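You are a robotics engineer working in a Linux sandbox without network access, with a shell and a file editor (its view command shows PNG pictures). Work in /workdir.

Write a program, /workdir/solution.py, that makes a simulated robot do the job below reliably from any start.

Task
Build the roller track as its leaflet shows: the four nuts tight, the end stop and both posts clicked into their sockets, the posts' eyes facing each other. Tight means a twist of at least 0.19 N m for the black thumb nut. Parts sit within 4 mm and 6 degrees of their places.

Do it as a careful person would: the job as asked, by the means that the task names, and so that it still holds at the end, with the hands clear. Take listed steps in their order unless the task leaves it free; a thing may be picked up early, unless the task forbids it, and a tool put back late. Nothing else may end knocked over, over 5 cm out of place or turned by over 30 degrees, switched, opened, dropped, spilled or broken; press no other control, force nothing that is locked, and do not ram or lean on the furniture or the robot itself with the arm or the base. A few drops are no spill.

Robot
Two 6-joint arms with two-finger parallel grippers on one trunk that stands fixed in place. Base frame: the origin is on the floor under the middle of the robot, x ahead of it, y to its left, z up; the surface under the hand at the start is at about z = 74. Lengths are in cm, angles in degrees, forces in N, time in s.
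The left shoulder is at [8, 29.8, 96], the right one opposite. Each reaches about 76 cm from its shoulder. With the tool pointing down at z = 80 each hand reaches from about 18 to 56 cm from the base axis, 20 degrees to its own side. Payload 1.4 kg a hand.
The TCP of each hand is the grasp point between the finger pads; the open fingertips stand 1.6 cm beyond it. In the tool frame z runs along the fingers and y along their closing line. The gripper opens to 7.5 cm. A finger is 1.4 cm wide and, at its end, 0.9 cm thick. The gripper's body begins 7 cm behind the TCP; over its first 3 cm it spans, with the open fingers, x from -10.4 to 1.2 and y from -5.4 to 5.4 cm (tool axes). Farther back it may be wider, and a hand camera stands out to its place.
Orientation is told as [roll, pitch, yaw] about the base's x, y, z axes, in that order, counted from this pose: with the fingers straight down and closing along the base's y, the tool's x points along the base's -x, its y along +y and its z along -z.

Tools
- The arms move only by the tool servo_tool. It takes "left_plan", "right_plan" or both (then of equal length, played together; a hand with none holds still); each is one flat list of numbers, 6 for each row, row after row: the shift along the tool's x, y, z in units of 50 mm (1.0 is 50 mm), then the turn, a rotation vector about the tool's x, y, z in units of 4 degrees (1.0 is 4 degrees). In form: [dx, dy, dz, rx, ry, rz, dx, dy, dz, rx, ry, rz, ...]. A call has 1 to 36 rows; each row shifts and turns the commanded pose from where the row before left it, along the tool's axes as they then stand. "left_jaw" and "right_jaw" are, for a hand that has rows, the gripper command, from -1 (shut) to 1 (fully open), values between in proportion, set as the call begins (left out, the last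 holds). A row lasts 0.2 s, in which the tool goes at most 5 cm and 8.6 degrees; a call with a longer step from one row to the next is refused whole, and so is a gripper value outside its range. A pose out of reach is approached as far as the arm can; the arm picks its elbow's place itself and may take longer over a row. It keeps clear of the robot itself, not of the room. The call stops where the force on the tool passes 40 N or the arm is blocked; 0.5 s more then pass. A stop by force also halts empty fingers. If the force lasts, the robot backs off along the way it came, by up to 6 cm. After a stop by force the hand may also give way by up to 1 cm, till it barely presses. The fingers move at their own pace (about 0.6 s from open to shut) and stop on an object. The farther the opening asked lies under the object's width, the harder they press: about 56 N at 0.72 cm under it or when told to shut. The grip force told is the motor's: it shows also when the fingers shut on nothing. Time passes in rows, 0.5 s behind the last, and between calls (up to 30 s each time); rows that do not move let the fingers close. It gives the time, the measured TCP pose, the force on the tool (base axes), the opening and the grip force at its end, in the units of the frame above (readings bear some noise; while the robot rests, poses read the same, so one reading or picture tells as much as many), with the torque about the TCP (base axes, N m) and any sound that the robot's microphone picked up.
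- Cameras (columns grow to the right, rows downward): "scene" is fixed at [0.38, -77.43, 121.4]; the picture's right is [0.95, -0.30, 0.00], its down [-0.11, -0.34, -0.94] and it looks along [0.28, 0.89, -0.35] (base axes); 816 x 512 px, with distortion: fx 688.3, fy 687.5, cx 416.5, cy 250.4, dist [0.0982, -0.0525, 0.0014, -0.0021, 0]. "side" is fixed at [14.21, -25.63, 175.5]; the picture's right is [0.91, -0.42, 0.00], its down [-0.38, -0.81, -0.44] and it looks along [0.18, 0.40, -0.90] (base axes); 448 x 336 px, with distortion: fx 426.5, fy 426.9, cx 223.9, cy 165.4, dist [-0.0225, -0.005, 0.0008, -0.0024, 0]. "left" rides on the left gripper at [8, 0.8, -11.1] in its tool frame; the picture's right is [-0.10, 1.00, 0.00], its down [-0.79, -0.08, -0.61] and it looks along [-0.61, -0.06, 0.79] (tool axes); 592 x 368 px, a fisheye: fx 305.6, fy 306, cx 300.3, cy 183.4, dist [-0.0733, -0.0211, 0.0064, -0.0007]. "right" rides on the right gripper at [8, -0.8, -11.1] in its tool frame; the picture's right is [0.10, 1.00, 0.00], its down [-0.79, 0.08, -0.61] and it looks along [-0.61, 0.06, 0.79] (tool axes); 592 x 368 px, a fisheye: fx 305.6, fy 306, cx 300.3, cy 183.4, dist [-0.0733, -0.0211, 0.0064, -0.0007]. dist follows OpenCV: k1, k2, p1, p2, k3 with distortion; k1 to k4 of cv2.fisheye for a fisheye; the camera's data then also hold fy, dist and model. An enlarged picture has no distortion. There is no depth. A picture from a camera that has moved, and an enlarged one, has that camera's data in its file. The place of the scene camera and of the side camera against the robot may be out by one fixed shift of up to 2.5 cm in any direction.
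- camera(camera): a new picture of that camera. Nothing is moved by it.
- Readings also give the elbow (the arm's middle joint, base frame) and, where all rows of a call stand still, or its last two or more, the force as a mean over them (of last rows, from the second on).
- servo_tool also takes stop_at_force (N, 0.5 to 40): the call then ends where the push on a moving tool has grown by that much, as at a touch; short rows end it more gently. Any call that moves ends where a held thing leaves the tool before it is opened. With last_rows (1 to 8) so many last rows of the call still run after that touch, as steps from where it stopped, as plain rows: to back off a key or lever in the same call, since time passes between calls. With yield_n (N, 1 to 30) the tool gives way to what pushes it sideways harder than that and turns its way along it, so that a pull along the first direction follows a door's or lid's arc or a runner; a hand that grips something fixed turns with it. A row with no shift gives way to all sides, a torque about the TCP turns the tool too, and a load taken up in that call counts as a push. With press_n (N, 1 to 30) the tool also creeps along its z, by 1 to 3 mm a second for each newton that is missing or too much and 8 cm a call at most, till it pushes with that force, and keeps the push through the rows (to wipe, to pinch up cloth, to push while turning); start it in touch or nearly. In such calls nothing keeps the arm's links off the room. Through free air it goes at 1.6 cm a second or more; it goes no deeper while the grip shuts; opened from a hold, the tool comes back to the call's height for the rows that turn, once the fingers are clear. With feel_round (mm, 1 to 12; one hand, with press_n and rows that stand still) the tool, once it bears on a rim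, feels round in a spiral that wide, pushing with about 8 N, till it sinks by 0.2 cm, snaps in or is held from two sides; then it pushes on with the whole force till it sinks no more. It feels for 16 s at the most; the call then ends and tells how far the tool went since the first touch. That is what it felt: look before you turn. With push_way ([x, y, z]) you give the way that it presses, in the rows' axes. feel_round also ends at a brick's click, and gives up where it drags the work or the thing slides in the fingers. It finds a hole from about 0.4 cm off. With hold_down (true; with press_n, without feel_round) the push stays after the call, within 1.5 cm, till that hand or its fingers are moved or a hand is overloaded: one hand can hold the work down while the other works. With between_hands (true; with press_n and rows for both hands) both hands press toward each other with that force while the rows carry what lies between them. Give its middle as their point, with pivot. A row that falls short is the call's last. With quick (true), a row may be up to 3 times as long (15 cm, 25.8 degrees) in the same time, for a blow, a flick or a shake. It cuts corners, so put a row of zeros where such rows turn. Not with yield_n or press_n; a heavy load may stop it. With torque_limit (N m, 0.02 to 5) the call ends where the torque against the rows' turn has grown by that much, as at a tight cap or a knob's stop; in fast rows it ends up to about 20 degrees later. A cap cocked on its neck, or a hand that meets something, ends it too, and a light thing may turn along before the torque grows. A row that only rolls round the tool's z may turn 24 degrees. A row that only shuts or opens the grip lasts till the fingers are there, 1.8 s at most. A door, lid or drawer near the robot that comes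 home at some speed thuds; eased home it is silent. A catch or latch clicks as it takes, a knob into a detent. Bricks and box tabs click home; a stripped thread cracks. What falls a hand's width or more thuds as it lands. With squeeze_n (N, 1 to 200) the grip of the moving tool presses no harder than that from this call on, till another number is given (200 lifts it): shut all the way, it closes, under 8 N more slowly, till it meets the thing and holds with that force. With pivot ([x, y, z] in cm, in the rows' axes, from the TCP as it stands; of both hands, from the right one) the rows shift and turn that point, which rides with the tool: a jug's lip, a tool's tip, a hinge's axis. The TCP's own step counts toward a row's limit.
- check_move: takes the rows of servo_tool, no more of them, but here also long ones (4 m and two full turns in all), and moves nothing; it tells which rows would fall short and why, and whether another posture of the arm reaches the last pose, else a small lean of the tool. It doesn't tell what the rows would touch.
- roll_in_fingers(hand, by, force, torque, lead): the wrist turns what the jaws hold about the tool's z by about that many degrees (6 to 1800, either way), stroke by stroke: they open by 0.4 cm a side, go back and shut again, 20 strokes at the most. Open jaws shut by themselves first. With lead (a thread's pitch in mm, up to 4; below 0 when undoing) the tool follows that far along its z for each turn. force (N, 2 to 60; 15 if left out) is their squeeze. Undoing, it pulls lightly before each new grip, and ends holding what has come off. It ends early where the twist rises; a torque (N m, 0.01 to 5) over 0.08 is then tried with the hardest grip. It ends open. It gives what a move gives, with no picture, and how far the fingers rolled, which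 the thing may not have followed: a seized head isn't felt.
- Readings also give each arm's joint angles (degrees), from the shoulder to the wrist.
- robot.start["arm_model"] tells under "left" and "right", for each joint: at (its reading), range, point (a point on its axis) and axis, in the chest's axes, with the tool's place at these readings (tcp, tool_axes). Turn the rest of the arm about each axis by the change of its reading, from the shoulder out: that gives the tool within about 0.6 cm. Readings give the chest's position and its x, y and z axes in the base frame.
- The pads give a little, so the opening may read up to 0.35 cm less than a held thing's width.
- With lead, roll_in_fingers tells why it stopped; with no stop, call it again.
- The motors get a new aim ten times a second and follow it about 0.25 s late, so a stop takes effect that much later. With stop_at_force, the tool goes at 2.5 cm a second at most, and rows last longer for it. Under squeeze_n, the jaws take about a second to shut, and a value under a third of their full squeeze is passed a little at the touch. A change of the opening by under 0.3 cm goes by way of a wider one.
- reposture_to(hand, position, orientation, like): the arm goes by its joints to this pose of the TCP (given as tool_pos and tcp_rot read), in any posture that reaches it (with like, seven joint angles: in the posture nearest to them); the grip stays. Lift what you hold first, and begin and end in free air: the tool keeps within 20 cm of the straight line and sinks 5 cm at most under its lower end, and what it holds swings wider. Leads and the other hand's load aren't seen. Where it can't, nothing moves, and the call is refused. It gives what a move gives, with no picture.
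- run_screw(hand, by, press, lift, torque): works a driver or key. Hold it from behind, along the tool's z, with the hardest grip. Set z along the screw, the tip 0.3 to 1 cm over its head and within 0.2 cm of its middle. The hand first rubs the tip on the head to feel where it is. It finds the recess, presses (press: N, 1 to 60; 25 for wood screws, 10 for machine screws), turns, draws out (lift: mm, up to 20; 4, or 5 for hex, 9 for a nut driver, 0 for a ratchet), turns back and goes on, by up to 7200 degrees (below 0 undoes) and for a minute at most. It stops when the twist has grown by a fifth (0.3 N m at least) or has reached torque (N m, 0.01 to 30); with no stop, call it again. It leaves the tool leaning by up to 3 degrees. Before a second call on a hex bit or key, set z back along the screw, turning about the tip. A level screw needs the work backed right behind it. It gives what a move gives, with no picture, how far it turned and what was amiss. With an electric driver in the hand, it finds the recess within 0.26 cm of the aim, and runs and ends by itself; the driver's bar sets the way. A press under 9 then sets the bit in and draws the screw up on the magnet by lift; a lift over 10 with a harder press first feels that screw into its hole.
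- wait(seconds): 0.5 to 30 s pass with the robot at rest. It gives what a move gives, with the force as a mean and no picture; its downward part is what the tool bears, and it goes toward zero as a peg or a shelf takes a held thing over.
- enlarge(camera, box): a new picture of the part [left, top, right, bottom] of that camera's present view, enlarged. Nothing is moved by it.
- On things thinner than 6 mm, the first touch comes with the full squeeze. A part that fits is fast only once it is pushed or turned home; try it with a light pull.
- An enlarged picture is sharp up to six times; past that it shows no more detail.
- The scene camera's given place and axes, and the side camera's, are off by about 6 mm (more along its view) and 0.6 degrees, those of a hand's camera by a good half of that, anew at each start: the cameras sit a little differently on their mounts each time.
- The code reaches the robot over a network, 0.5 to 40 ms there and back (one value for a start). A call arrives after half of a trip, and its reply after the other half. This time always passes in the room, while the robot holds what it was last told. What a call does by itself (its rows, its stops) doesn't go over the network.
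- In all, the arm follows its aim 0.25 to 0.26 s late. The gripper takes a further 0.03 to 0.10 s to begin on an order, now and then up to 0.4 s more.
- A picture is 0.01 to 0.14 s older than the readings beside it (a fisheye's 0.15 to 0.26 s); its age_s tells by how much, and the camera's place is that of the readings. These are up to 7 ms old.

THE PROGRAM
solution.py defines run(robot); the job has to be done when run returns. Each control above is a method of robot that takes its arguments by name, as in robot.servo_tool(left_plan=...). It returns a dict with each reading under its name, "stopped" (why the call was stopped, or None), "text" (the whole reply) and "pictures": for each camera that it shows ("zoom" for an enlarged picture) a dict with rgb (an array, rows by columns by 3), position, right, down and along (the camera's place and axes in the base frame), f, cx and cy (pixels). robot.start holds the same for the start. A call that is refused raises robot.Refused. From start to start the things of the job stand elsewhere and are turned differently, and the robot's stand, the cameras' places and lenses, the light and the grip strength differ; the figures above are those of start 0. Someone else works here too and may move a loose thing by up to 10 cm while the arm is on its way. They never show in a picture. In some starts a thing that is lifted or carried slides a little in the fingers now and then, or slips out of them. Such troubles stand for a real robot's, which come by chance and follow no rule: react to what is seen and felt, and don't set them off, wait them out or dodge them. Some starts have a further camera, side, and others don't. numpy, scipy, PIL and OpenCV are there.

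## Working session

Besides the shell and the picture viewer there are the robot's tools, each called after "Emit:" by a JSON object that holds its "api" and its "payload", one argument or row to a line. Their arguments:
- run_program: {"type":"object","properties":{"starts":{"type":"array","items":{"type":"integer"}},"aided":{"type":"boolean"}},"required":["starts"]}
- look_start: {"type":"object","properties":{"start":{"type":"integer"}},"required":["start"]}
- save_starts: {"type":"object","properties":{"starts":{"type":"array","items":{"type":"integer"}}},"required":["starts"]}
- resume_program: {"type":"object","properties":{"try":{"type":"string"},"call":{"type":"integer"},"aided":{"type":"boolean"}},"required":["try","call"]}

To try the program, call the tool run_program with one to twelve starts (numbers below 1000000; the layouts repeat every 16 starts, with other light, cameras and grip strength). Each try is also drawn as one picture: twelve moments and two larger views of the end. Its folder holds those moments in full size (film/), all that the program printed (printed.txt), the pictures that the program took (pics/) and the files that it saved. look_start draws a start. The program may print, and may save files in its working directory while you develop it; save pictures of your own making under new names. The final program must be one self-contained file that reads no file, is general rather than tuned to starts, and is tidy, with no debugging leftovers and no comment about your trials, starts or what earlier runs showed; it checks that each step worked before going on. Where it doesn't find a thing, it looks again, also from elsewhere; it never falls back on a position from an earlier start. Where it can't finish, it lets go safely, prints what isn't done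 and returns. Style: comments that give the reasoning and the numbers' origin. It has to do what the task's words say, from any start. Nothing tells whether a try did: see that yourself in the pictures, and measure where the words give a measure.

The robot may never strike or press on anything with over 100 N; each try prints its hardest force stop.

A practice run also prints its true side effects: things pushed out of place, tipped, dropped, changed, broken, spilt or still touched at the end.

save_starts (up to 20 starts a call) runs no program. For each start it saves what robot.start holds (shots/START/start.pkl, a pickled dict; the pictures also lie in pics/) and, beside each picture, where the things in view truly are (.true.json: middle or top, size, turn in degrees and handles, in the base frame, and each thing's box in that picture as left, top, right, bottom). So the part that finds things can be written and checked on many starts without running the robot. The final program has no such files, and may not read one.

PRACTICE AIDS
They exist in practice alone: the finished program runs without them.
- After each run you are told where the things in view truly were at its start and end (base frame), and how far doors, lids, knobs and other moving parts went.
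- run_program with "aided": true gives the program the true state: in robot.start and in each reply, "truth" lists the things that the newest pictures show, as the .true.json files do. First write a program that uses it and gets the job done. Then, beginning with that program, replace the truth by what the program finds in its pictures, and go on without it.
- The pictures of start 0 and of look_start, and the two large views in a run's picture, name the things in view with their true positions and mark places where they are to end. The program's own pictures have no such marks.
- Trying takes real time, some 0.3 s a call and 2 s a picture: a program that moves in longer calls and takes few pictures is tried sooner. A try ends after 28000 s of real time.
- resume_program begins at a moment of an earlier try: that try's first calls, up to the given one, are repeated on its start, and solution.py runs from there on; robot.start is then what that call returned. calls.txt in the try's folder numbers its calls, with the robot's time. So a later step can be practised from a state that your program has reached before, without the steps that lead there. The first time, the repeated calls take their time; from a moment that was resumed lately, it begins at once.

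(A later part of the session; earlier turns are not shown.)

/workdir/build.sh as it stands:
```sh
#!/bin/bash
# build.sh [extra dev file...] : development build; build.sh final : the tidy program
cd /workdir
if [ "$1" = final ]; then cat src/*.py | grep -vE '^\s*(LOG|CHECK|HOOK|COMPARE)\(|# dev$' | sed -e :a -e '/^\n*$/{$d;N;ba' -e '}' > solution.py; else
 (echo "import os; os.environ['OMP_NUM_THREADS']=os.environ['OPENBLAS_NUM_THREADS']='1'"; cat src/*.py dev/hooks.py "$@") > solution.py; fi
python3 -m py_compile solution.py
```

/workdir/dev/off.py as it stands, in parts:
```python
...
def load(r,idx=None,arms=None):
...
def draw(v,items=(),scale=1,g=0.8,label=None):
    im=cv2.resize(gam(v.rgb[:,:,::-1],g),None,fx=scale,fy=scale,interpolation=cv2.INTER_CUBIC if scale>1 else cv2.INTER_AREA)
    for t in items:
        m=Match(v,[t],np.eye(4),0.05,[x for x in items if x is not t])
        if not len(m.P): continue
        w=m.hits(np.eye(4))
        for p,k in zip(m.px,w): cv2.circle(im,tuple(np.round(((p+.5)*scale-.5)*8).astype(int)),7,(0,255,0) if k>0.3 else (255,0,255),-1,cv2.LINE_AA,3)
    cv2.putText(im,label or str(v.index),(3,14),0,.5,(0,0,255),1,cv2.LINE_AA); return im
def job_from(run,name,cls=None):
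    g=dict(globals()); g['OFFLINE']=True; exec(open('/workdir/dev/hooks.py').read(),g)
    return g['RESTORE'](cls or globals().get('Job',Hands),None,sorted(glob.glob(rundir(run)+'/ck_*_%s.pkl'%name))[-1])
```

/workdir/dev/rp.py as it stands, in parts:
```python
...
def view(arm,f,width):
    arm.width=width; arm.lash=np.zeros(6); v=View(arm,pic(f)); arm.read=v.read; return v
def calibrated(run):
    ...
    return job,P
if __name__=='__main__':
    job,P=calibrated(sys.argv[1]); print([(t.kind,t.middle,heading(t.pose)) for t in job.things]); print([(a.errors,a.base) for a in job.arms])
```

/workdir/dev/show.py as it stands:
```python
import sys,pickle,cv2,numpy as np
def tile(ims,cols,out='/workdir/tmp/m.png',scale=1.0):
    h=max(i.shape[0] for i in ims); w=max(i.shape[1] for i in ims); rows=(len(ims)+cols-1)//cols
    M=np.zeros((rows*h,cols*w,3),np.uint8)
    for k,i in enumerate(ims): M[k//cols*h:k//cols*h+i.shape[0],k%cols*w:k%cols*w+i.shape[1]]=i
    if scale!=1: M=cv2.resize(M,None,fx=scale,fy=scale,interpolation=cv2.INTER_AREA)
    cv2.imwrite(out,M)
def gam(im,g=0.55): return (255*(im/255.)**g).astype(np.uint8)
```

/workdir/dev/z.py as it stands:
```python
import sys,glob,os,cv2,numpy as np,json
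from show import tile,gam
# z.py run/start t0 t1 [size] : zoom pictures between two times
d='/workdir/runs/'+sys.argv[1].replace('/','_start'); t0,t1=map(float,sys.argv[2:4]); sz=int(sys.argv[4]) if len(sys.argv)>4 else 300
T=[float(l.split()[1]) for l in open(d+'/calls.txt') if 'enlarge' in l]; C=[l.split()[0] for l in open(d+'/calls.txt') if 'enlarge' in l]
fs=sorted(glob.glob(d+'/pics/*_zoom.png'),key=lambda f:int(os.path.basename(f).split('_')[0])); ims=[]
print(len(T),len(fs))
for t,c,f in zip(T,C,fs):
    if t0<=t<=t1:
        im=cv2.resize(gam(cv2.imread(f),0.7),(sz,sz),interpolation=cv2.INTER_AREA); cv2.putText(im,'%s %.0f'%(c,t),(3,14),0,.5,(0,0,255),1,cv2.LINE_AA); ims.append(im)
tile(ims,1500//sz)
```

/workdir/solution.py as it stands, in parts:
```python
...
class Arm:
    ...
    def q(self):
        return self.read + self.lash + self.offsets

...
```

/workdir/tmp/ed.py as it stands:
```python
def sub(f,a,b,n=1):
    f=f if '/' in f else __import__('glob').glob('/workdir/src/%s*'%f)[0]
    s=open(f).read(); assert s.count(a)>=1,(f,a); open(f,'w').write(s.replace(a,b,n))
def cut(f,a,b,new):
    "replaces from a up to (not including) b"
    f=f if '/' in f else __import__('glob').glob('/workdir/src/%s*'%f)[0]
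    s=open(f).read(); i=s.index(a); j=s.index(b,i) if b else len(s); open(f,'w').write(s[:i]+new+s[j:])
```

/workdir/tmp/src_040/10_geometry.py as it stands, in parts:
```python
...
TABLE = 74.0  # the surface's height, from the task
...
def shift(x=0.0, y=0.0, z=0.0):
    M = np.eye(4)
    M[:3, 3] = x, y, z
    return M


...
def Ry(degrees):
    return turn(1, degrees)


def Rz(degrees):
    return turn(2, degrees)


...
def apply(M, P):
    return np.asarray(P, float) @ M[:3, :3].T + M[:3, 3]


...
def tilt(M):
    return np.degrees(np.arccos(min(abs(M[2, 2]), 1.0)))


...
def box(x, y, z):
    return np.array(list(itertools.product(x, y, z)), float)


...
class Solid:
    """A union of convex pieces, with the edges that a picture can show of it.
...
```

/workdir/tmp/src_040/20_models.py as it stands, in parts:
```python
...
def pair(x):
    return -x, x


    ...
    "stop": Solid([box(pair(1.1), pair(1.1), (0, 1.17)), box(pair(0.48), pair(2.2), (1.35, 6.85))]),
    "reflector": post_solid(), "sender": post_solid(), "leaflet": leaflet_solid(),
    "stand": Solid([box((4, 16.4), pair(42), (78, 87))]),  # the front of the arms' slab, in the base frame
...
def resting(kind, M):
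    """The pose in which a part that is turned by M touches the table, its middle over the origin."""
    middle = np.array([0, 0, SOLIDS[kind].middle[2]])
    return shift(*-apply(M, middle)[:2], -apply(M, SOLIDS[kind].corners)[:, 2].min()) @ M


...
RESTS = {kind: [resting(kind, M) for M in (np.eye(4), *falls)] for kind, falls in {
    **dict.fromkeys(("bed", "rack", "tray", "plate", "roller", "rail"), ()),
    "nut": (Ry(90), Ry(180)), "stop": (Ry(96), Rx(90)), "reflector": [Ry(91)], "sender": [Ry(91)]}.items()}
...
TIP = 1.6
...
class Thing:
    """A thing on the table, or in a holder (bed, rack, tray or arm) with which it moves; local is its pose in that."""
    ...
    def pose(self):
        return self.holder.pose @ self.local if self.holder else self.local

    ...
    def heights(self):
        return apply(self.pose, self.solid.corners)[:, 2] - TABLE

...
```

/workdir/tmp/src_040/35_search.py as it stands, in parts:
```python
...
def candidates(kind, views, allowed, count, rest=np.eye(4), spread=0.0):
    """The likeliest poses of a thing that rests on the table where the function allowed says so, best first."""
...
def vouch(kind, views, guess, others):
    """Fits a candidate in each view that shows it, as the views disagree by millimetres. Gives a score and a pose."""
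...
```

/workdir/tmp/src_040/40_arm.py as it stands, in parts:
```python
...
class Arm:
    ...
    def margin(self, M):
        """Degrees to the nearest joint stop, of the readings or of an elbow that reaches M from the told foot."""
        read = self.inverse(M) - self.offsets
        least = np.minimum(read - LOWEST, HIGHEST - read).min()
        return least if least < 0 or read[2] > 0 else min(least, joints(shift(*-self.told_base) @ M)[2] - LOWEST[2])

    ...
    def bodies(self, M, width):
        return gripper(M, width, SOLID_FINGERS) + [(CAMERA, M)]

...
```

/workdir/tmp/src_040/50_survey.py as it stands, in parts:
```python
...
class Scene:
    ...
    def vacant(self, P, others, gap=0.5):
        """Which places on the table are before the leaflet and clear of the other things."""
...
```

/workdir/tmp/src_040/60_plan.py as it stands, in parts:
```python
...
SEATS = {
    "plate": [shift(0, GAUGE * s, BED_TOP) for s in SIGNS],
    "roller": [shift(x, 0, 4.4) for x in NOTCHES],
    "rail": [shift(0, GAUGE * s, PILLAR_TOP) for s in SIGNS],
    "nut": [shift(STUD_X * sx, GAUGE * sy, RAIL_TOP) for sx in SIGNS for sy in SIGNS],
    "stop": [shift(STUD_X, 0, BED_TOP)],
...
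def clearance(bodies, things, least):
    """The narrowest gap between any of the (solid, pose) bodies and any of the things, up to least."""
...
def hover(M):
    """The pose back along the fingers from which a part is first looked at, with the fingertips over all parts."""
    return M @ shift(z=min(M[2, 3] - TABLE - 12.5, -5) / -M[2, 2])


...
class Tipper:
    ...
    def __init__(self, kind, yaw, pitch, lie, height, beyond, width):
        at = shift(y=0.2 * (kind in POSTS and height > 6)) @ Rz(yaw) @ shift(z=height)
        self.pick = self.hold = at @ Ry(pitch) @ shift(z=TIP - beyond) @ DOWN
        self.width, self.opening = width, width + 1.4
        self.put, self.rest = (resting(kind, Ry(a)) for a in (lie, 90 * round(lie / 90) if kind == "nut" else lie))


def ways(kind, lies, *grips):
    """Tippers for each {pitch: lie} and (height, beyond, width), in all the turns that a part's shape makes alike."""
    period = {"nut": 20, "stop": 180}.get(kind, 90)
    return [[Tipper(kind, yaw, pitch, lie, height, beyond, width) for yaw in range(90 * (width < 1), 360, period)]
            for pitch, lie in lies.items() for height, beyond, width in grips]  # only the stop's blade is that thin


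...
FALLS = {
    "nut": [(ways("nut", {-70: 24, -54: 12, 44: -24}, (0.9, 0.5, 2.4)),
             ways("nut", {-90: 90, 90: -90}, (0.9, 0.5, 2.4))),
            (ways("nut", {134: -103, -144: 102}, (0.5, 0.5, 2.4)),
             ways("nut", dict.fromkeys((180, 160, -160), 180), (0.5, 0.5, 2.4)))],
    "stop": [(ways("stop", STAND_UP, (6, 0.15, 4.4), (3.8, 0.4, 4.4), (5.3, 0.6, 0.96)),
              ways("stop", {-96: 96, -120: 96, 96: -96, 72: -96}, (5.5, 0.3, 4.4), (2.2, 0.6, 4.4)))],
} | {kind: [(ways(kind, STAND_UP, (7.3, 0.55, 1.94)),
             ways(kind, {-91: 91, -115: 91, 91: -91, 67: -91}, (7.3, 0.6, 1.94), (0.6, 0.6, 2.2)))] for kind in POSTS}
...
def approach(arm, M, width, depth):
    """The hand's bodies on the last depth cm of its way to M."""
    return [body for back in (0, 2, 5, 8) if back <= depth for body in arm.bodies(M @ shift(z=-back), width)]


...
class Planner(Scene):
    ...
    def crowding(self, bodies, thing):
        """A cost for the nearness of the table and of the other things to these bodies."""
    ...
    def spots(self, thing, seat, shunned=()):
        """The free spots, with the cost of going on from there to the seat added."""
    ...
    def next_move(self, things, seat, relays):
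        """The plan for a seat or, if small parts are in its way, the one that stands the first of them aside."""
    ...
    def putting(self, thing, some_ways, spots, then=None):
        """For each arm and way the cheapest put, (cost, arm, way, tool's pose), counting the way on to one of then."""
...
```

```bash
cd /workdir/dev; cat > v12.py <<'E'
from rp import *
def scene():
    job,P=calibrated('042/87'); old=job_from('032_start71','nut12'); bed=job.bed
    for t in old.things:
        if t.kind in('leaflet','panel','box'): job.things.append(t)
        elif t.holder is old.bed: job.things.append(Thing(t.kind,t.local,bed))
    job.things+=[Thing('sender',shift(56,26.3,TABLE)@Rz(15)),Thing('reflector',shift(57,11.5,TABLE)@Rz(-95))]
    job.leaflet,job.area=old.leaflet,old.area
    return job,P
if __name__=='__main__':
    job,P=scene(); arm=job.arms[1]; job.views=[view(arm,P[c],7.5) for c in (913,915)]
    R=[]
    for rest in RESTS['stop']:
        R+=[vouch('stop',job.views,M,job.things) for M in candidates('stop',job.views,lambda P:job.vacant(P,job.things),2,rest,.15)]
    for s,M in R: print(s,M[:3,3],M[2,:3],M[:3,2])
    M=max(R,key=first)[1]; pickle.dump(M,open('../tmp/stop87.pkl','wb')); stop=Thing('stop',M); job.things.append(stop)
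    t=time.time(); spots=job.spots(stop,SEATS['stop'][0])[::3]; puts=job.putting(stop,FALLS['stop'][0][0],spots,None); print(len(spots),time.time()-t)
    for c,a,way,E in puts: print('put',round(c,1),a.side,way[0].width,way[0].hold[:3,2],way[0].hold[:3,3])
    for a in job.arms:
        for way in FALLS['stop'][0][0]:
            for g in way:
                N=M@g.pick
                if abs(N[2,1])<.2 and N[2,2]<-.6: print('take',a.side,g.width,g.hold[:3,2],N[:3,2],round(a.margin(N)),round(a.margin(hover(N))),job.crowding(approach(a,N,g.opening,8),stop))
    tile([draw(v,[stop]) for v in job.views],2)
E
timeout 150 python3 v12.py 2>&1 | grep -v calib; cp ../tmp/m.png ../tmp/m1.png; grep -c enlarge ../runs/042_start96/calls.txt; python3 - <<'E'
import glob,json,os
d='/workdir/runs/042_start96'
T=[l.split()[:2] for l in open(d+'/calls.txt') if 'enlarge' in l]
fs=sorted(glob.glob(d+'/pics/*_zoom.json'),key=lambda f:int(os.path.basename(f).split('_')[0]))
print([(t,[round(x) for x in json.load(open(f))['position']]) for t,f in zip(T,fs) if (lambda p:p[0]<33 and -18<p[1]<6 and float(t[1])>700)(json.load(open(f))['position'])])
E
```

```text
0.22696054131195248 [42.46 -6.79 73.99] [-0.  0.  1.] [0. 0. 1.]
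0.1040896429049175 [40.22 -6.93 74.  ] [0. 0. 1.] [ 0. -0.  1.]
0.04971746513410217 [38.27 -5.53 75.22] [-0.99 -0.   -0.1 ] [ 0.97  0.22 -0.1 ]
0.0422549649974682 [46.07 -4.25 75.22] [-0.99 -0.   -0.1 ] [-0.97 -0.2  -0.1 ]
0.6539889328793886 [39.34 -7.15 76.18] [ 0.  1. -0.] [ 0.99  0.16 -0.  ]
0.35554527417073345 [46.77 -5.42 76.2 ] [-0.  1.  0.] [-0.99 -0.17  0.  ]
400 4.636711597442627
put 1.5 left 4.4 [ 0.81  0.   -0.59] [-1.17  0.    6.85]
put 1.5 left 4.4 [ 0.81  0.   -0.59] [-0.97  0.    4.51]
put 1.5 left 0.96 [ 0.    0.81 -0.59] [-0.   -0.81  5.89]
put 1.5 left 4.4 [ 0.88  0.   -0.47] [-1.28  0.    6.68]
put 1.5 right 4.4 [ 0.81  0.   -0.59] [-1.17  0.    6.85]
put 1.5 right 4.4 [ 0.81  0.   -0.59] [-0.97  0.    4.51]
put 1.5 right 0.96 [ 0.    0.81 -0.59] [-0.   -0.81  5.89]
put 1.5 right 4.4 [ 0.88  0.   -0.47] [-1.28  0.    6.68]
put 1.5 right 4.4 [-0.74  0.   -0.67] [1.08 0.   6.97]
put 1.5 right 4.4 [-0.74  0.   -0.67] [0.89 0.   4.6 ]
put 1.5 right 4.4 [-0.85  0.   -0.53] [1.23 0.   6.77]
put 1.5 left 4.4 [-0.74  0.   -0.67] [1.08 0.   6.97]
put 1.5 right 0.96 [-0.   -0.74 -0.67] [0.   0.74 5.97]
put 1.5 left 0.96 [ 0.    0.88 -0.47] [-0.   -0.88  5.77]
put 1.9 left 0.96 [-0.   -0.74 -0.67] [0.   0.74 5.97]
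put 1.9 right 0.96 [ 0.    0.88 -0.47] [-0.   -0.88  5.77]
put 2.3 left 4.4 [-0.74  0.   -0.67] [0.89 0.   4.6 ]
put 2.5 left 4.4 [-0.85  0.   -0.53] [1.23 0.   6.77]
take left 0.96 [-0.   -0.81 -0.59] [-0.58 -0.09 -0.81] -72 -106 0.0
take left 0.96 [-0.   -0.88 -0.47] [-0.46 -0.07 -0.88] -61 -87 0.0
take left 0.96 [-0.   -0.74 -0.67] [-0.66 -0.11 -0.74] -55 -96 0.0
take left 0.96 [-0.   -0.85 -0.53] [-0.52 -0.08 -0.85] -41 -70 0.0
take right 0.96 [-0.   -0.81 -0.59] [-0.58 -0.09 -0.81] -59 -98 0.0
take right 0.96 [-0.   -0.88 -0.47] [-0.46 -0.07 -0.88] -46 -75 0.0
take right 0.96 [-0.   -0.74 -0.67] [-0.66 -0.11 -0.74] -47 -85 0.0
take right 0.96 [-0.   -0.85 -0.53] [-0.52 -0.08 -0.85] -44 -53 0.0
Traceback (most recent call last):
  File "/workdir/dev/v12.py", line 24, in <module>
    tile([draw(v,[stop]) for v in job.views],2)
          ~~~~^^^^^^^^^^
  File "/workdir/dev/off.py", line 37, in draw
    cv2.putText(im,label or str(v.index),(3,14),0,.5,(0,0,255),1,cv2.LINE_AA); return im
                                ^^^^^^^
AttributeError: 'View' object has no attribute 'index'
261
[(['571', '1282.5'], [24, -4, 91]), (['573', '1285.6'], [30, -8, 83]), (['583', '1298.8'], [30, -9, 83]), (['688', '1628.0'], [22, 6, 87]), (['699', '1669.3'], [26, 3, 96]), (['701', '1671.9'], [23, 3, 87]), (['719', '1731.9'], [20, -11, 103]), (['721', '1735.7'], [25, -10, 102]), (['723', '1741.8'], [19, -11, 102]), (['725', '1745.8'], [25, -9, 102]), (['728', '1785.0'], [22, 3, 97]), (['730', '1786.9'], [21, 2, 90]), (['754', '1882.3'], [17, -4, 100]), (['756', '1885.1'], [16, -6, 91]), (['761', '1891.4'], [16, -6, 92]), (['763', '1895.6'], [22, -18, 92]), (['769', '1903.1'], [23, -17, 93]), (['772', '1914.3'], [22, -5, 96]), (['774', '1916.9'], [22, -7, 87]), (['779', '1923.3'], [22, -7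, 88])]
```

View /workdir/tmp/m1.png

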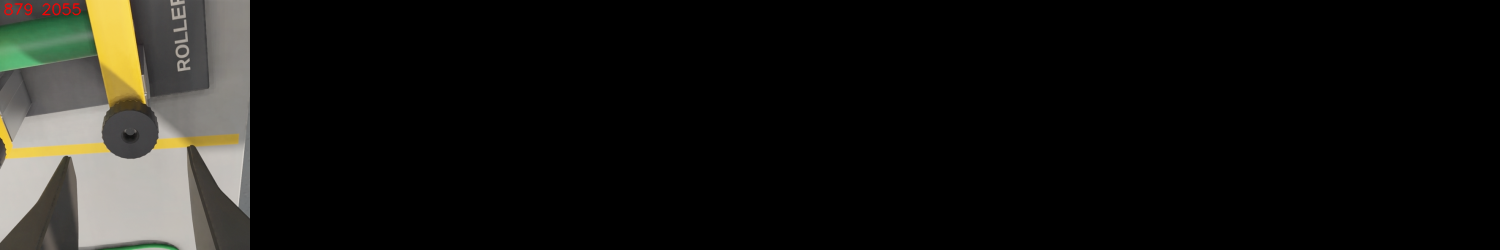

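```bash
cd /workdir; cp -r src tmp/src_042; PYTHONPATH=tmp python3 - <<'E'
from ed import *
sub('60','''        self.put, self.rest = (resting(kind, Ry(a)) for a in (lie, 90 * round(lie / 90) if kind == "nut" else lie))
''','''        self.put, self.rest = (resting(kind, Ry(a) @ Rz(-yaw if lie else 0))  # it lies with the closing line level
                               for a in (lie, 90 * round(lie / 90) if kind == "nut" else lie))
''')
sub('60','''(5.5, 0.3, 4.4), (2.2, 0.6, 4.4)))],''','''(5.5, 0.3, 4.4), (2.2, 0.6, 4.4))
              + ways("stop", {-90: 90, -108: 90, 90: -90, 72: -90}, (5, 0.6, 0.96)))],  # on its blade's edge''')
E
cd dev; cat > v13.py <<'E'
from v12 import *
job,P=scene(); M=pickle.load(open('../tmp/stop87.pkl','rb')); stop=Thing('stop',M); job.things.append(stop)
if sys.argv[1]=='flat': stop.local=shift(42,-7,TABLE)@Rz(10)@RESTS['stop'][1]
for k in range(4):
    t=time.time(); p=job.next_move([stop],SEATS['stop'][0],k); N=stop.pose@p.grasp.pick; E=p.goal@p.grasp.hold
    print(sys.argv[1],k,'cost %.2f'%p.cost,p.arm.side,'w',p.grasp.width,'lean %.0f %.0f'%(tilt(N),tilt(E)),'margins %.0f %.0f'%(p.arm.margin(N),p.arm.margin(E)),'tip z %.2f'%(apply(N,(0,0,TIP))[2]-TABLE),'goal',p.goal[:3,3],p.goal[:3,2],p.goal[2,:3],'seat',p.seat is not None,'%.0fs'%(time.time()-t),flush=True)
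    print('   shut fingers to the foot: %.2f'%clearance(job.arms[0].bodies(N,p.grasp.width+.02),[Thing('foot',stop.pose,solid=Solid([box(pair(1.1),pair(1.1),(0,1.17))]))],3))
    if p.seat is not None: break
    stop.local=p.goal; print('   lowest %.2f'%stop.heights.min())
E
timeout 150 python3 v13.py edge > ../tmp/a.txt 2>&1 & timeout 150 python3 v13.py flat; wait; cat ../tmp/a.txt; python3 z.py 042/96 1600 1945 250
```

```text
flat 0 cost 3.60 right w 4.4 lean 0 0 margins 30 43 tip z 0.34 goal [ 41.   -10.91  75.22] [ 0.    0.99 -0.1 ] [-0.99  0.   -0.1 ] seat False 6s
   shut fingers to the foot: 3.00
   lowest 0.00
flat 1 cost 1.59 left w 4.4 lean 48 48 margins 51 30 tip z 0.49 goal [39.5 -7.5 74. ] [0. 0. 1.] [ 0. -0.  1.] seat False 6s
   shut fingers to the foot: 3.00
   lowest 0.00
flat 2 cost 1.49 left w 0.96 lean 12 12 margins 20 55 tip z 5.73 goal [33.12  7.9  75.  ] [-0.  0.  1.] [ 0. -0.  1.] seat True 0s
   shut fingers to the foot: 3.00
edge 0 cost 3.62 right w 0.96 lean 0 0 margins 28 32 tip z 1.58 goal [41.61 -9.31 76.2 ] [0.26 0.97 0.  ] [0. 1. 0.] seat False 9s
   shut fingers to the foot: 3.00
   lowest 0.00
edge 1 cost 1.55 left w 0.96 lean 42 48 margins 48 25 tip z 1.75 goal [ 39.5 -10.5  74. ] [ 0. -0.  1.] [-0. -0.  1.] seat False 5s
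   shut fingers to the foot: 2.70
   lowest 0.00
edge 2 cost 1.49 right w 0.96 lean 12 12 margins 55 38 tip z 5.73 goal [33.12  7.9  75.  ] [-0.  0.  1.] [ 0. -0.  1.] seat True 0s
   shut fingers to the foot: 3.00
261 261
```

View /workdir/tmp/m.png

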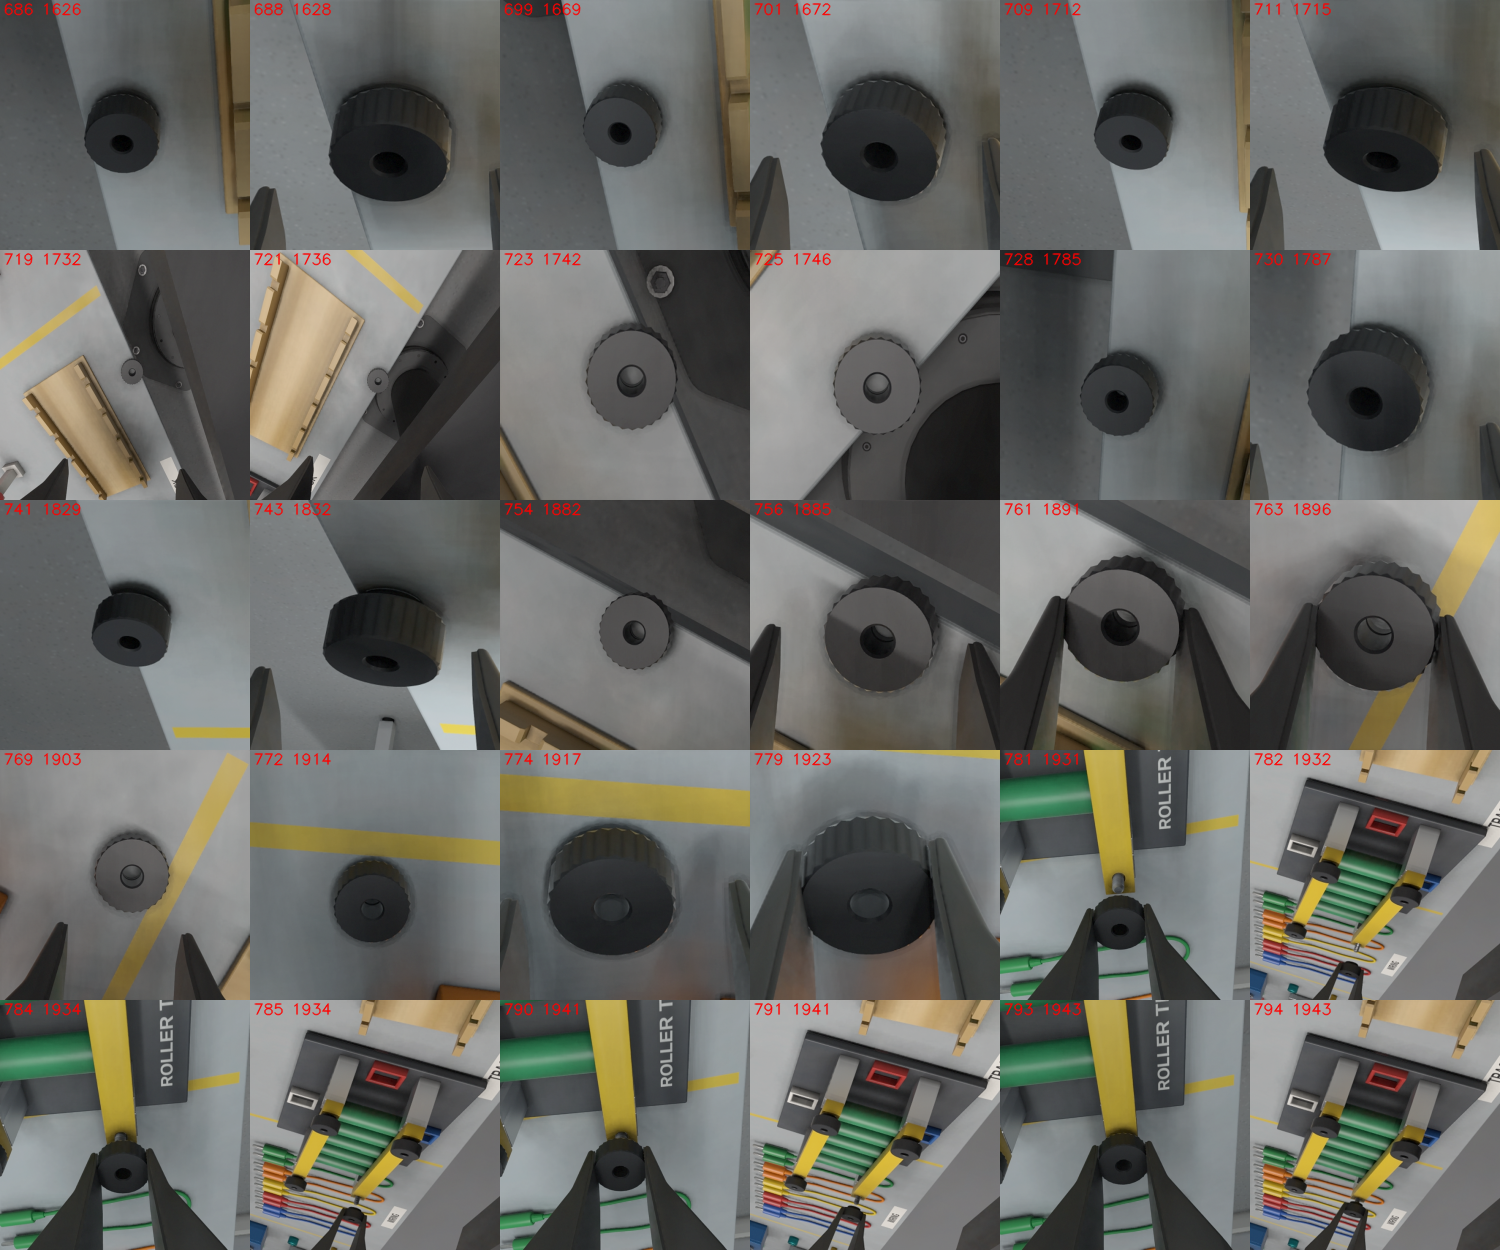

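```bash
cd /workdir; ./build.sh final; diff tmp/solution_041.py solution.py; awk 'length>120{print FILENAME": "FNR}' solution.py; python3 dev/lint.py 2>&1 | grep -v "unused local" | head -4; grep -nE "\.(put|rest)\b[^(]" solution.py; grep -nEi "LOG\(|HOOK\(|CHECK\(|COMPARE|open\(|# dev|truth|pickle" solution.py
python3 - <<'E'
import numpy as np
def load(f):
    g={}; exec(compile(open(f).read(),f,'exec'),g); return g
a,b=load('tmp/solution_041.py'),load('solution.py'); n=0
for kind in a['FALLS']:
    for fa,fb in zip(a['FALLS'][kind],b['FALLS'][kind]):
        for wa,wb in zip(fa,fb):
            for x,y in zip(wa,wb):
                assert np.allclose(x[0].put,y[0].put) and np.allclose(x[0].rest,y[0].rest) and all(np.allclose(p.pick,q.pick) for p,q in zip(x,y)); n+=1
            if len(wa)!=len(wb): print(kind,len(wa),'->',len(wb))
print(n,'existing ways unchanged; run defined:',callable(b['run']))
E
```

```text
1532c1532,1533
<         self.put, self.rest = (resting(kind, Ry(a)) for a in (lie, 90 * round(lie / 90) if kind == "nut" else lie))
---
>         self.put, self.rest = (resting(kind, Ry(a) @ Rz(-yaw if lie else 0))  # it lies with the closing line level
>                                for a in (lie, 90 * round(lie / 90) if kind == "nut" else lie))
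1552c1553,1554
<               ways("stop", {-96: 96, -120: 96, 96: -96, 72: -96}, (5.5, 0.3, 4.4), (2.2, 0.6, 4.4)))],
---
>               ways("stop", {-96: 96, -120: 96, 96: -96, 72: -96}, (5.5, 0.3, 4.4), (2.2, 0.6, 4.4))
>               + ways("stop", {-90: 90, -108: 90, 90: -90, 72: -90}, (5, 0.6, 0.96)))],  # on its blade's edge
unused globals {'run'}
never read set()
never set set()
[]
1532:        self.put, self.rest = (resting(kind, Ry(a) @ Rz(-yaw if lie else 0))  # it lies with the closing line level
1827:                M = spot @ way[0].put @ way[0].hold
1830:                    cost += self.taking(thing, spot @ way[0].rest, then)[0] if cost + least < bound else np.inf
409:            tints, tint = np.log(some / some.mean(1, keepdims=True)), np.zeros(3)
stop 8 -> 12
54 existing ways unchanged; run defined: True
```

```bash
cd /workdir && python3 -c "import ast,sys; ast.parse(open('solution.py').read()); import solution; print('import ok', callable(solution.run))"; wc -l solution.py; diff tmp/solution_041.py solution.py
```

```text
import ok True
2538 solution.py
1532c1532,1533
<         self.put, self.rest = (resting(kind, Ry(a)) for a in (lie, 90 * round(lie / 90) if kind == "nut" else lie))
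---
>         self.put, self.rest = (resting(kind, Ry(a) @ Rz(-yaw if lie else 0))  # it lies with the closing line level
>                                for a in (lie, 90 * round(lie / 90) if kind == "nut" else lie))
1552c1553,1554
<               ways("stop", {-96: 96, -120: 96, 96: -96, 72: -96}, (5.5, 0.3, 4.4), (2.2, 0.6, 4.4)))],
---
>               ways("stop", {-96: 96, -120: 96, 96: -96, 72: -96}, (5.5, 0.3, 4.4), (2.2, 0.6, 4.4))
>               + ways("stop", {-90: 90, -108: 90, 90: -90, 72: -90}, (5, 0.6, 0.96)))],  # on its blade's edge
```

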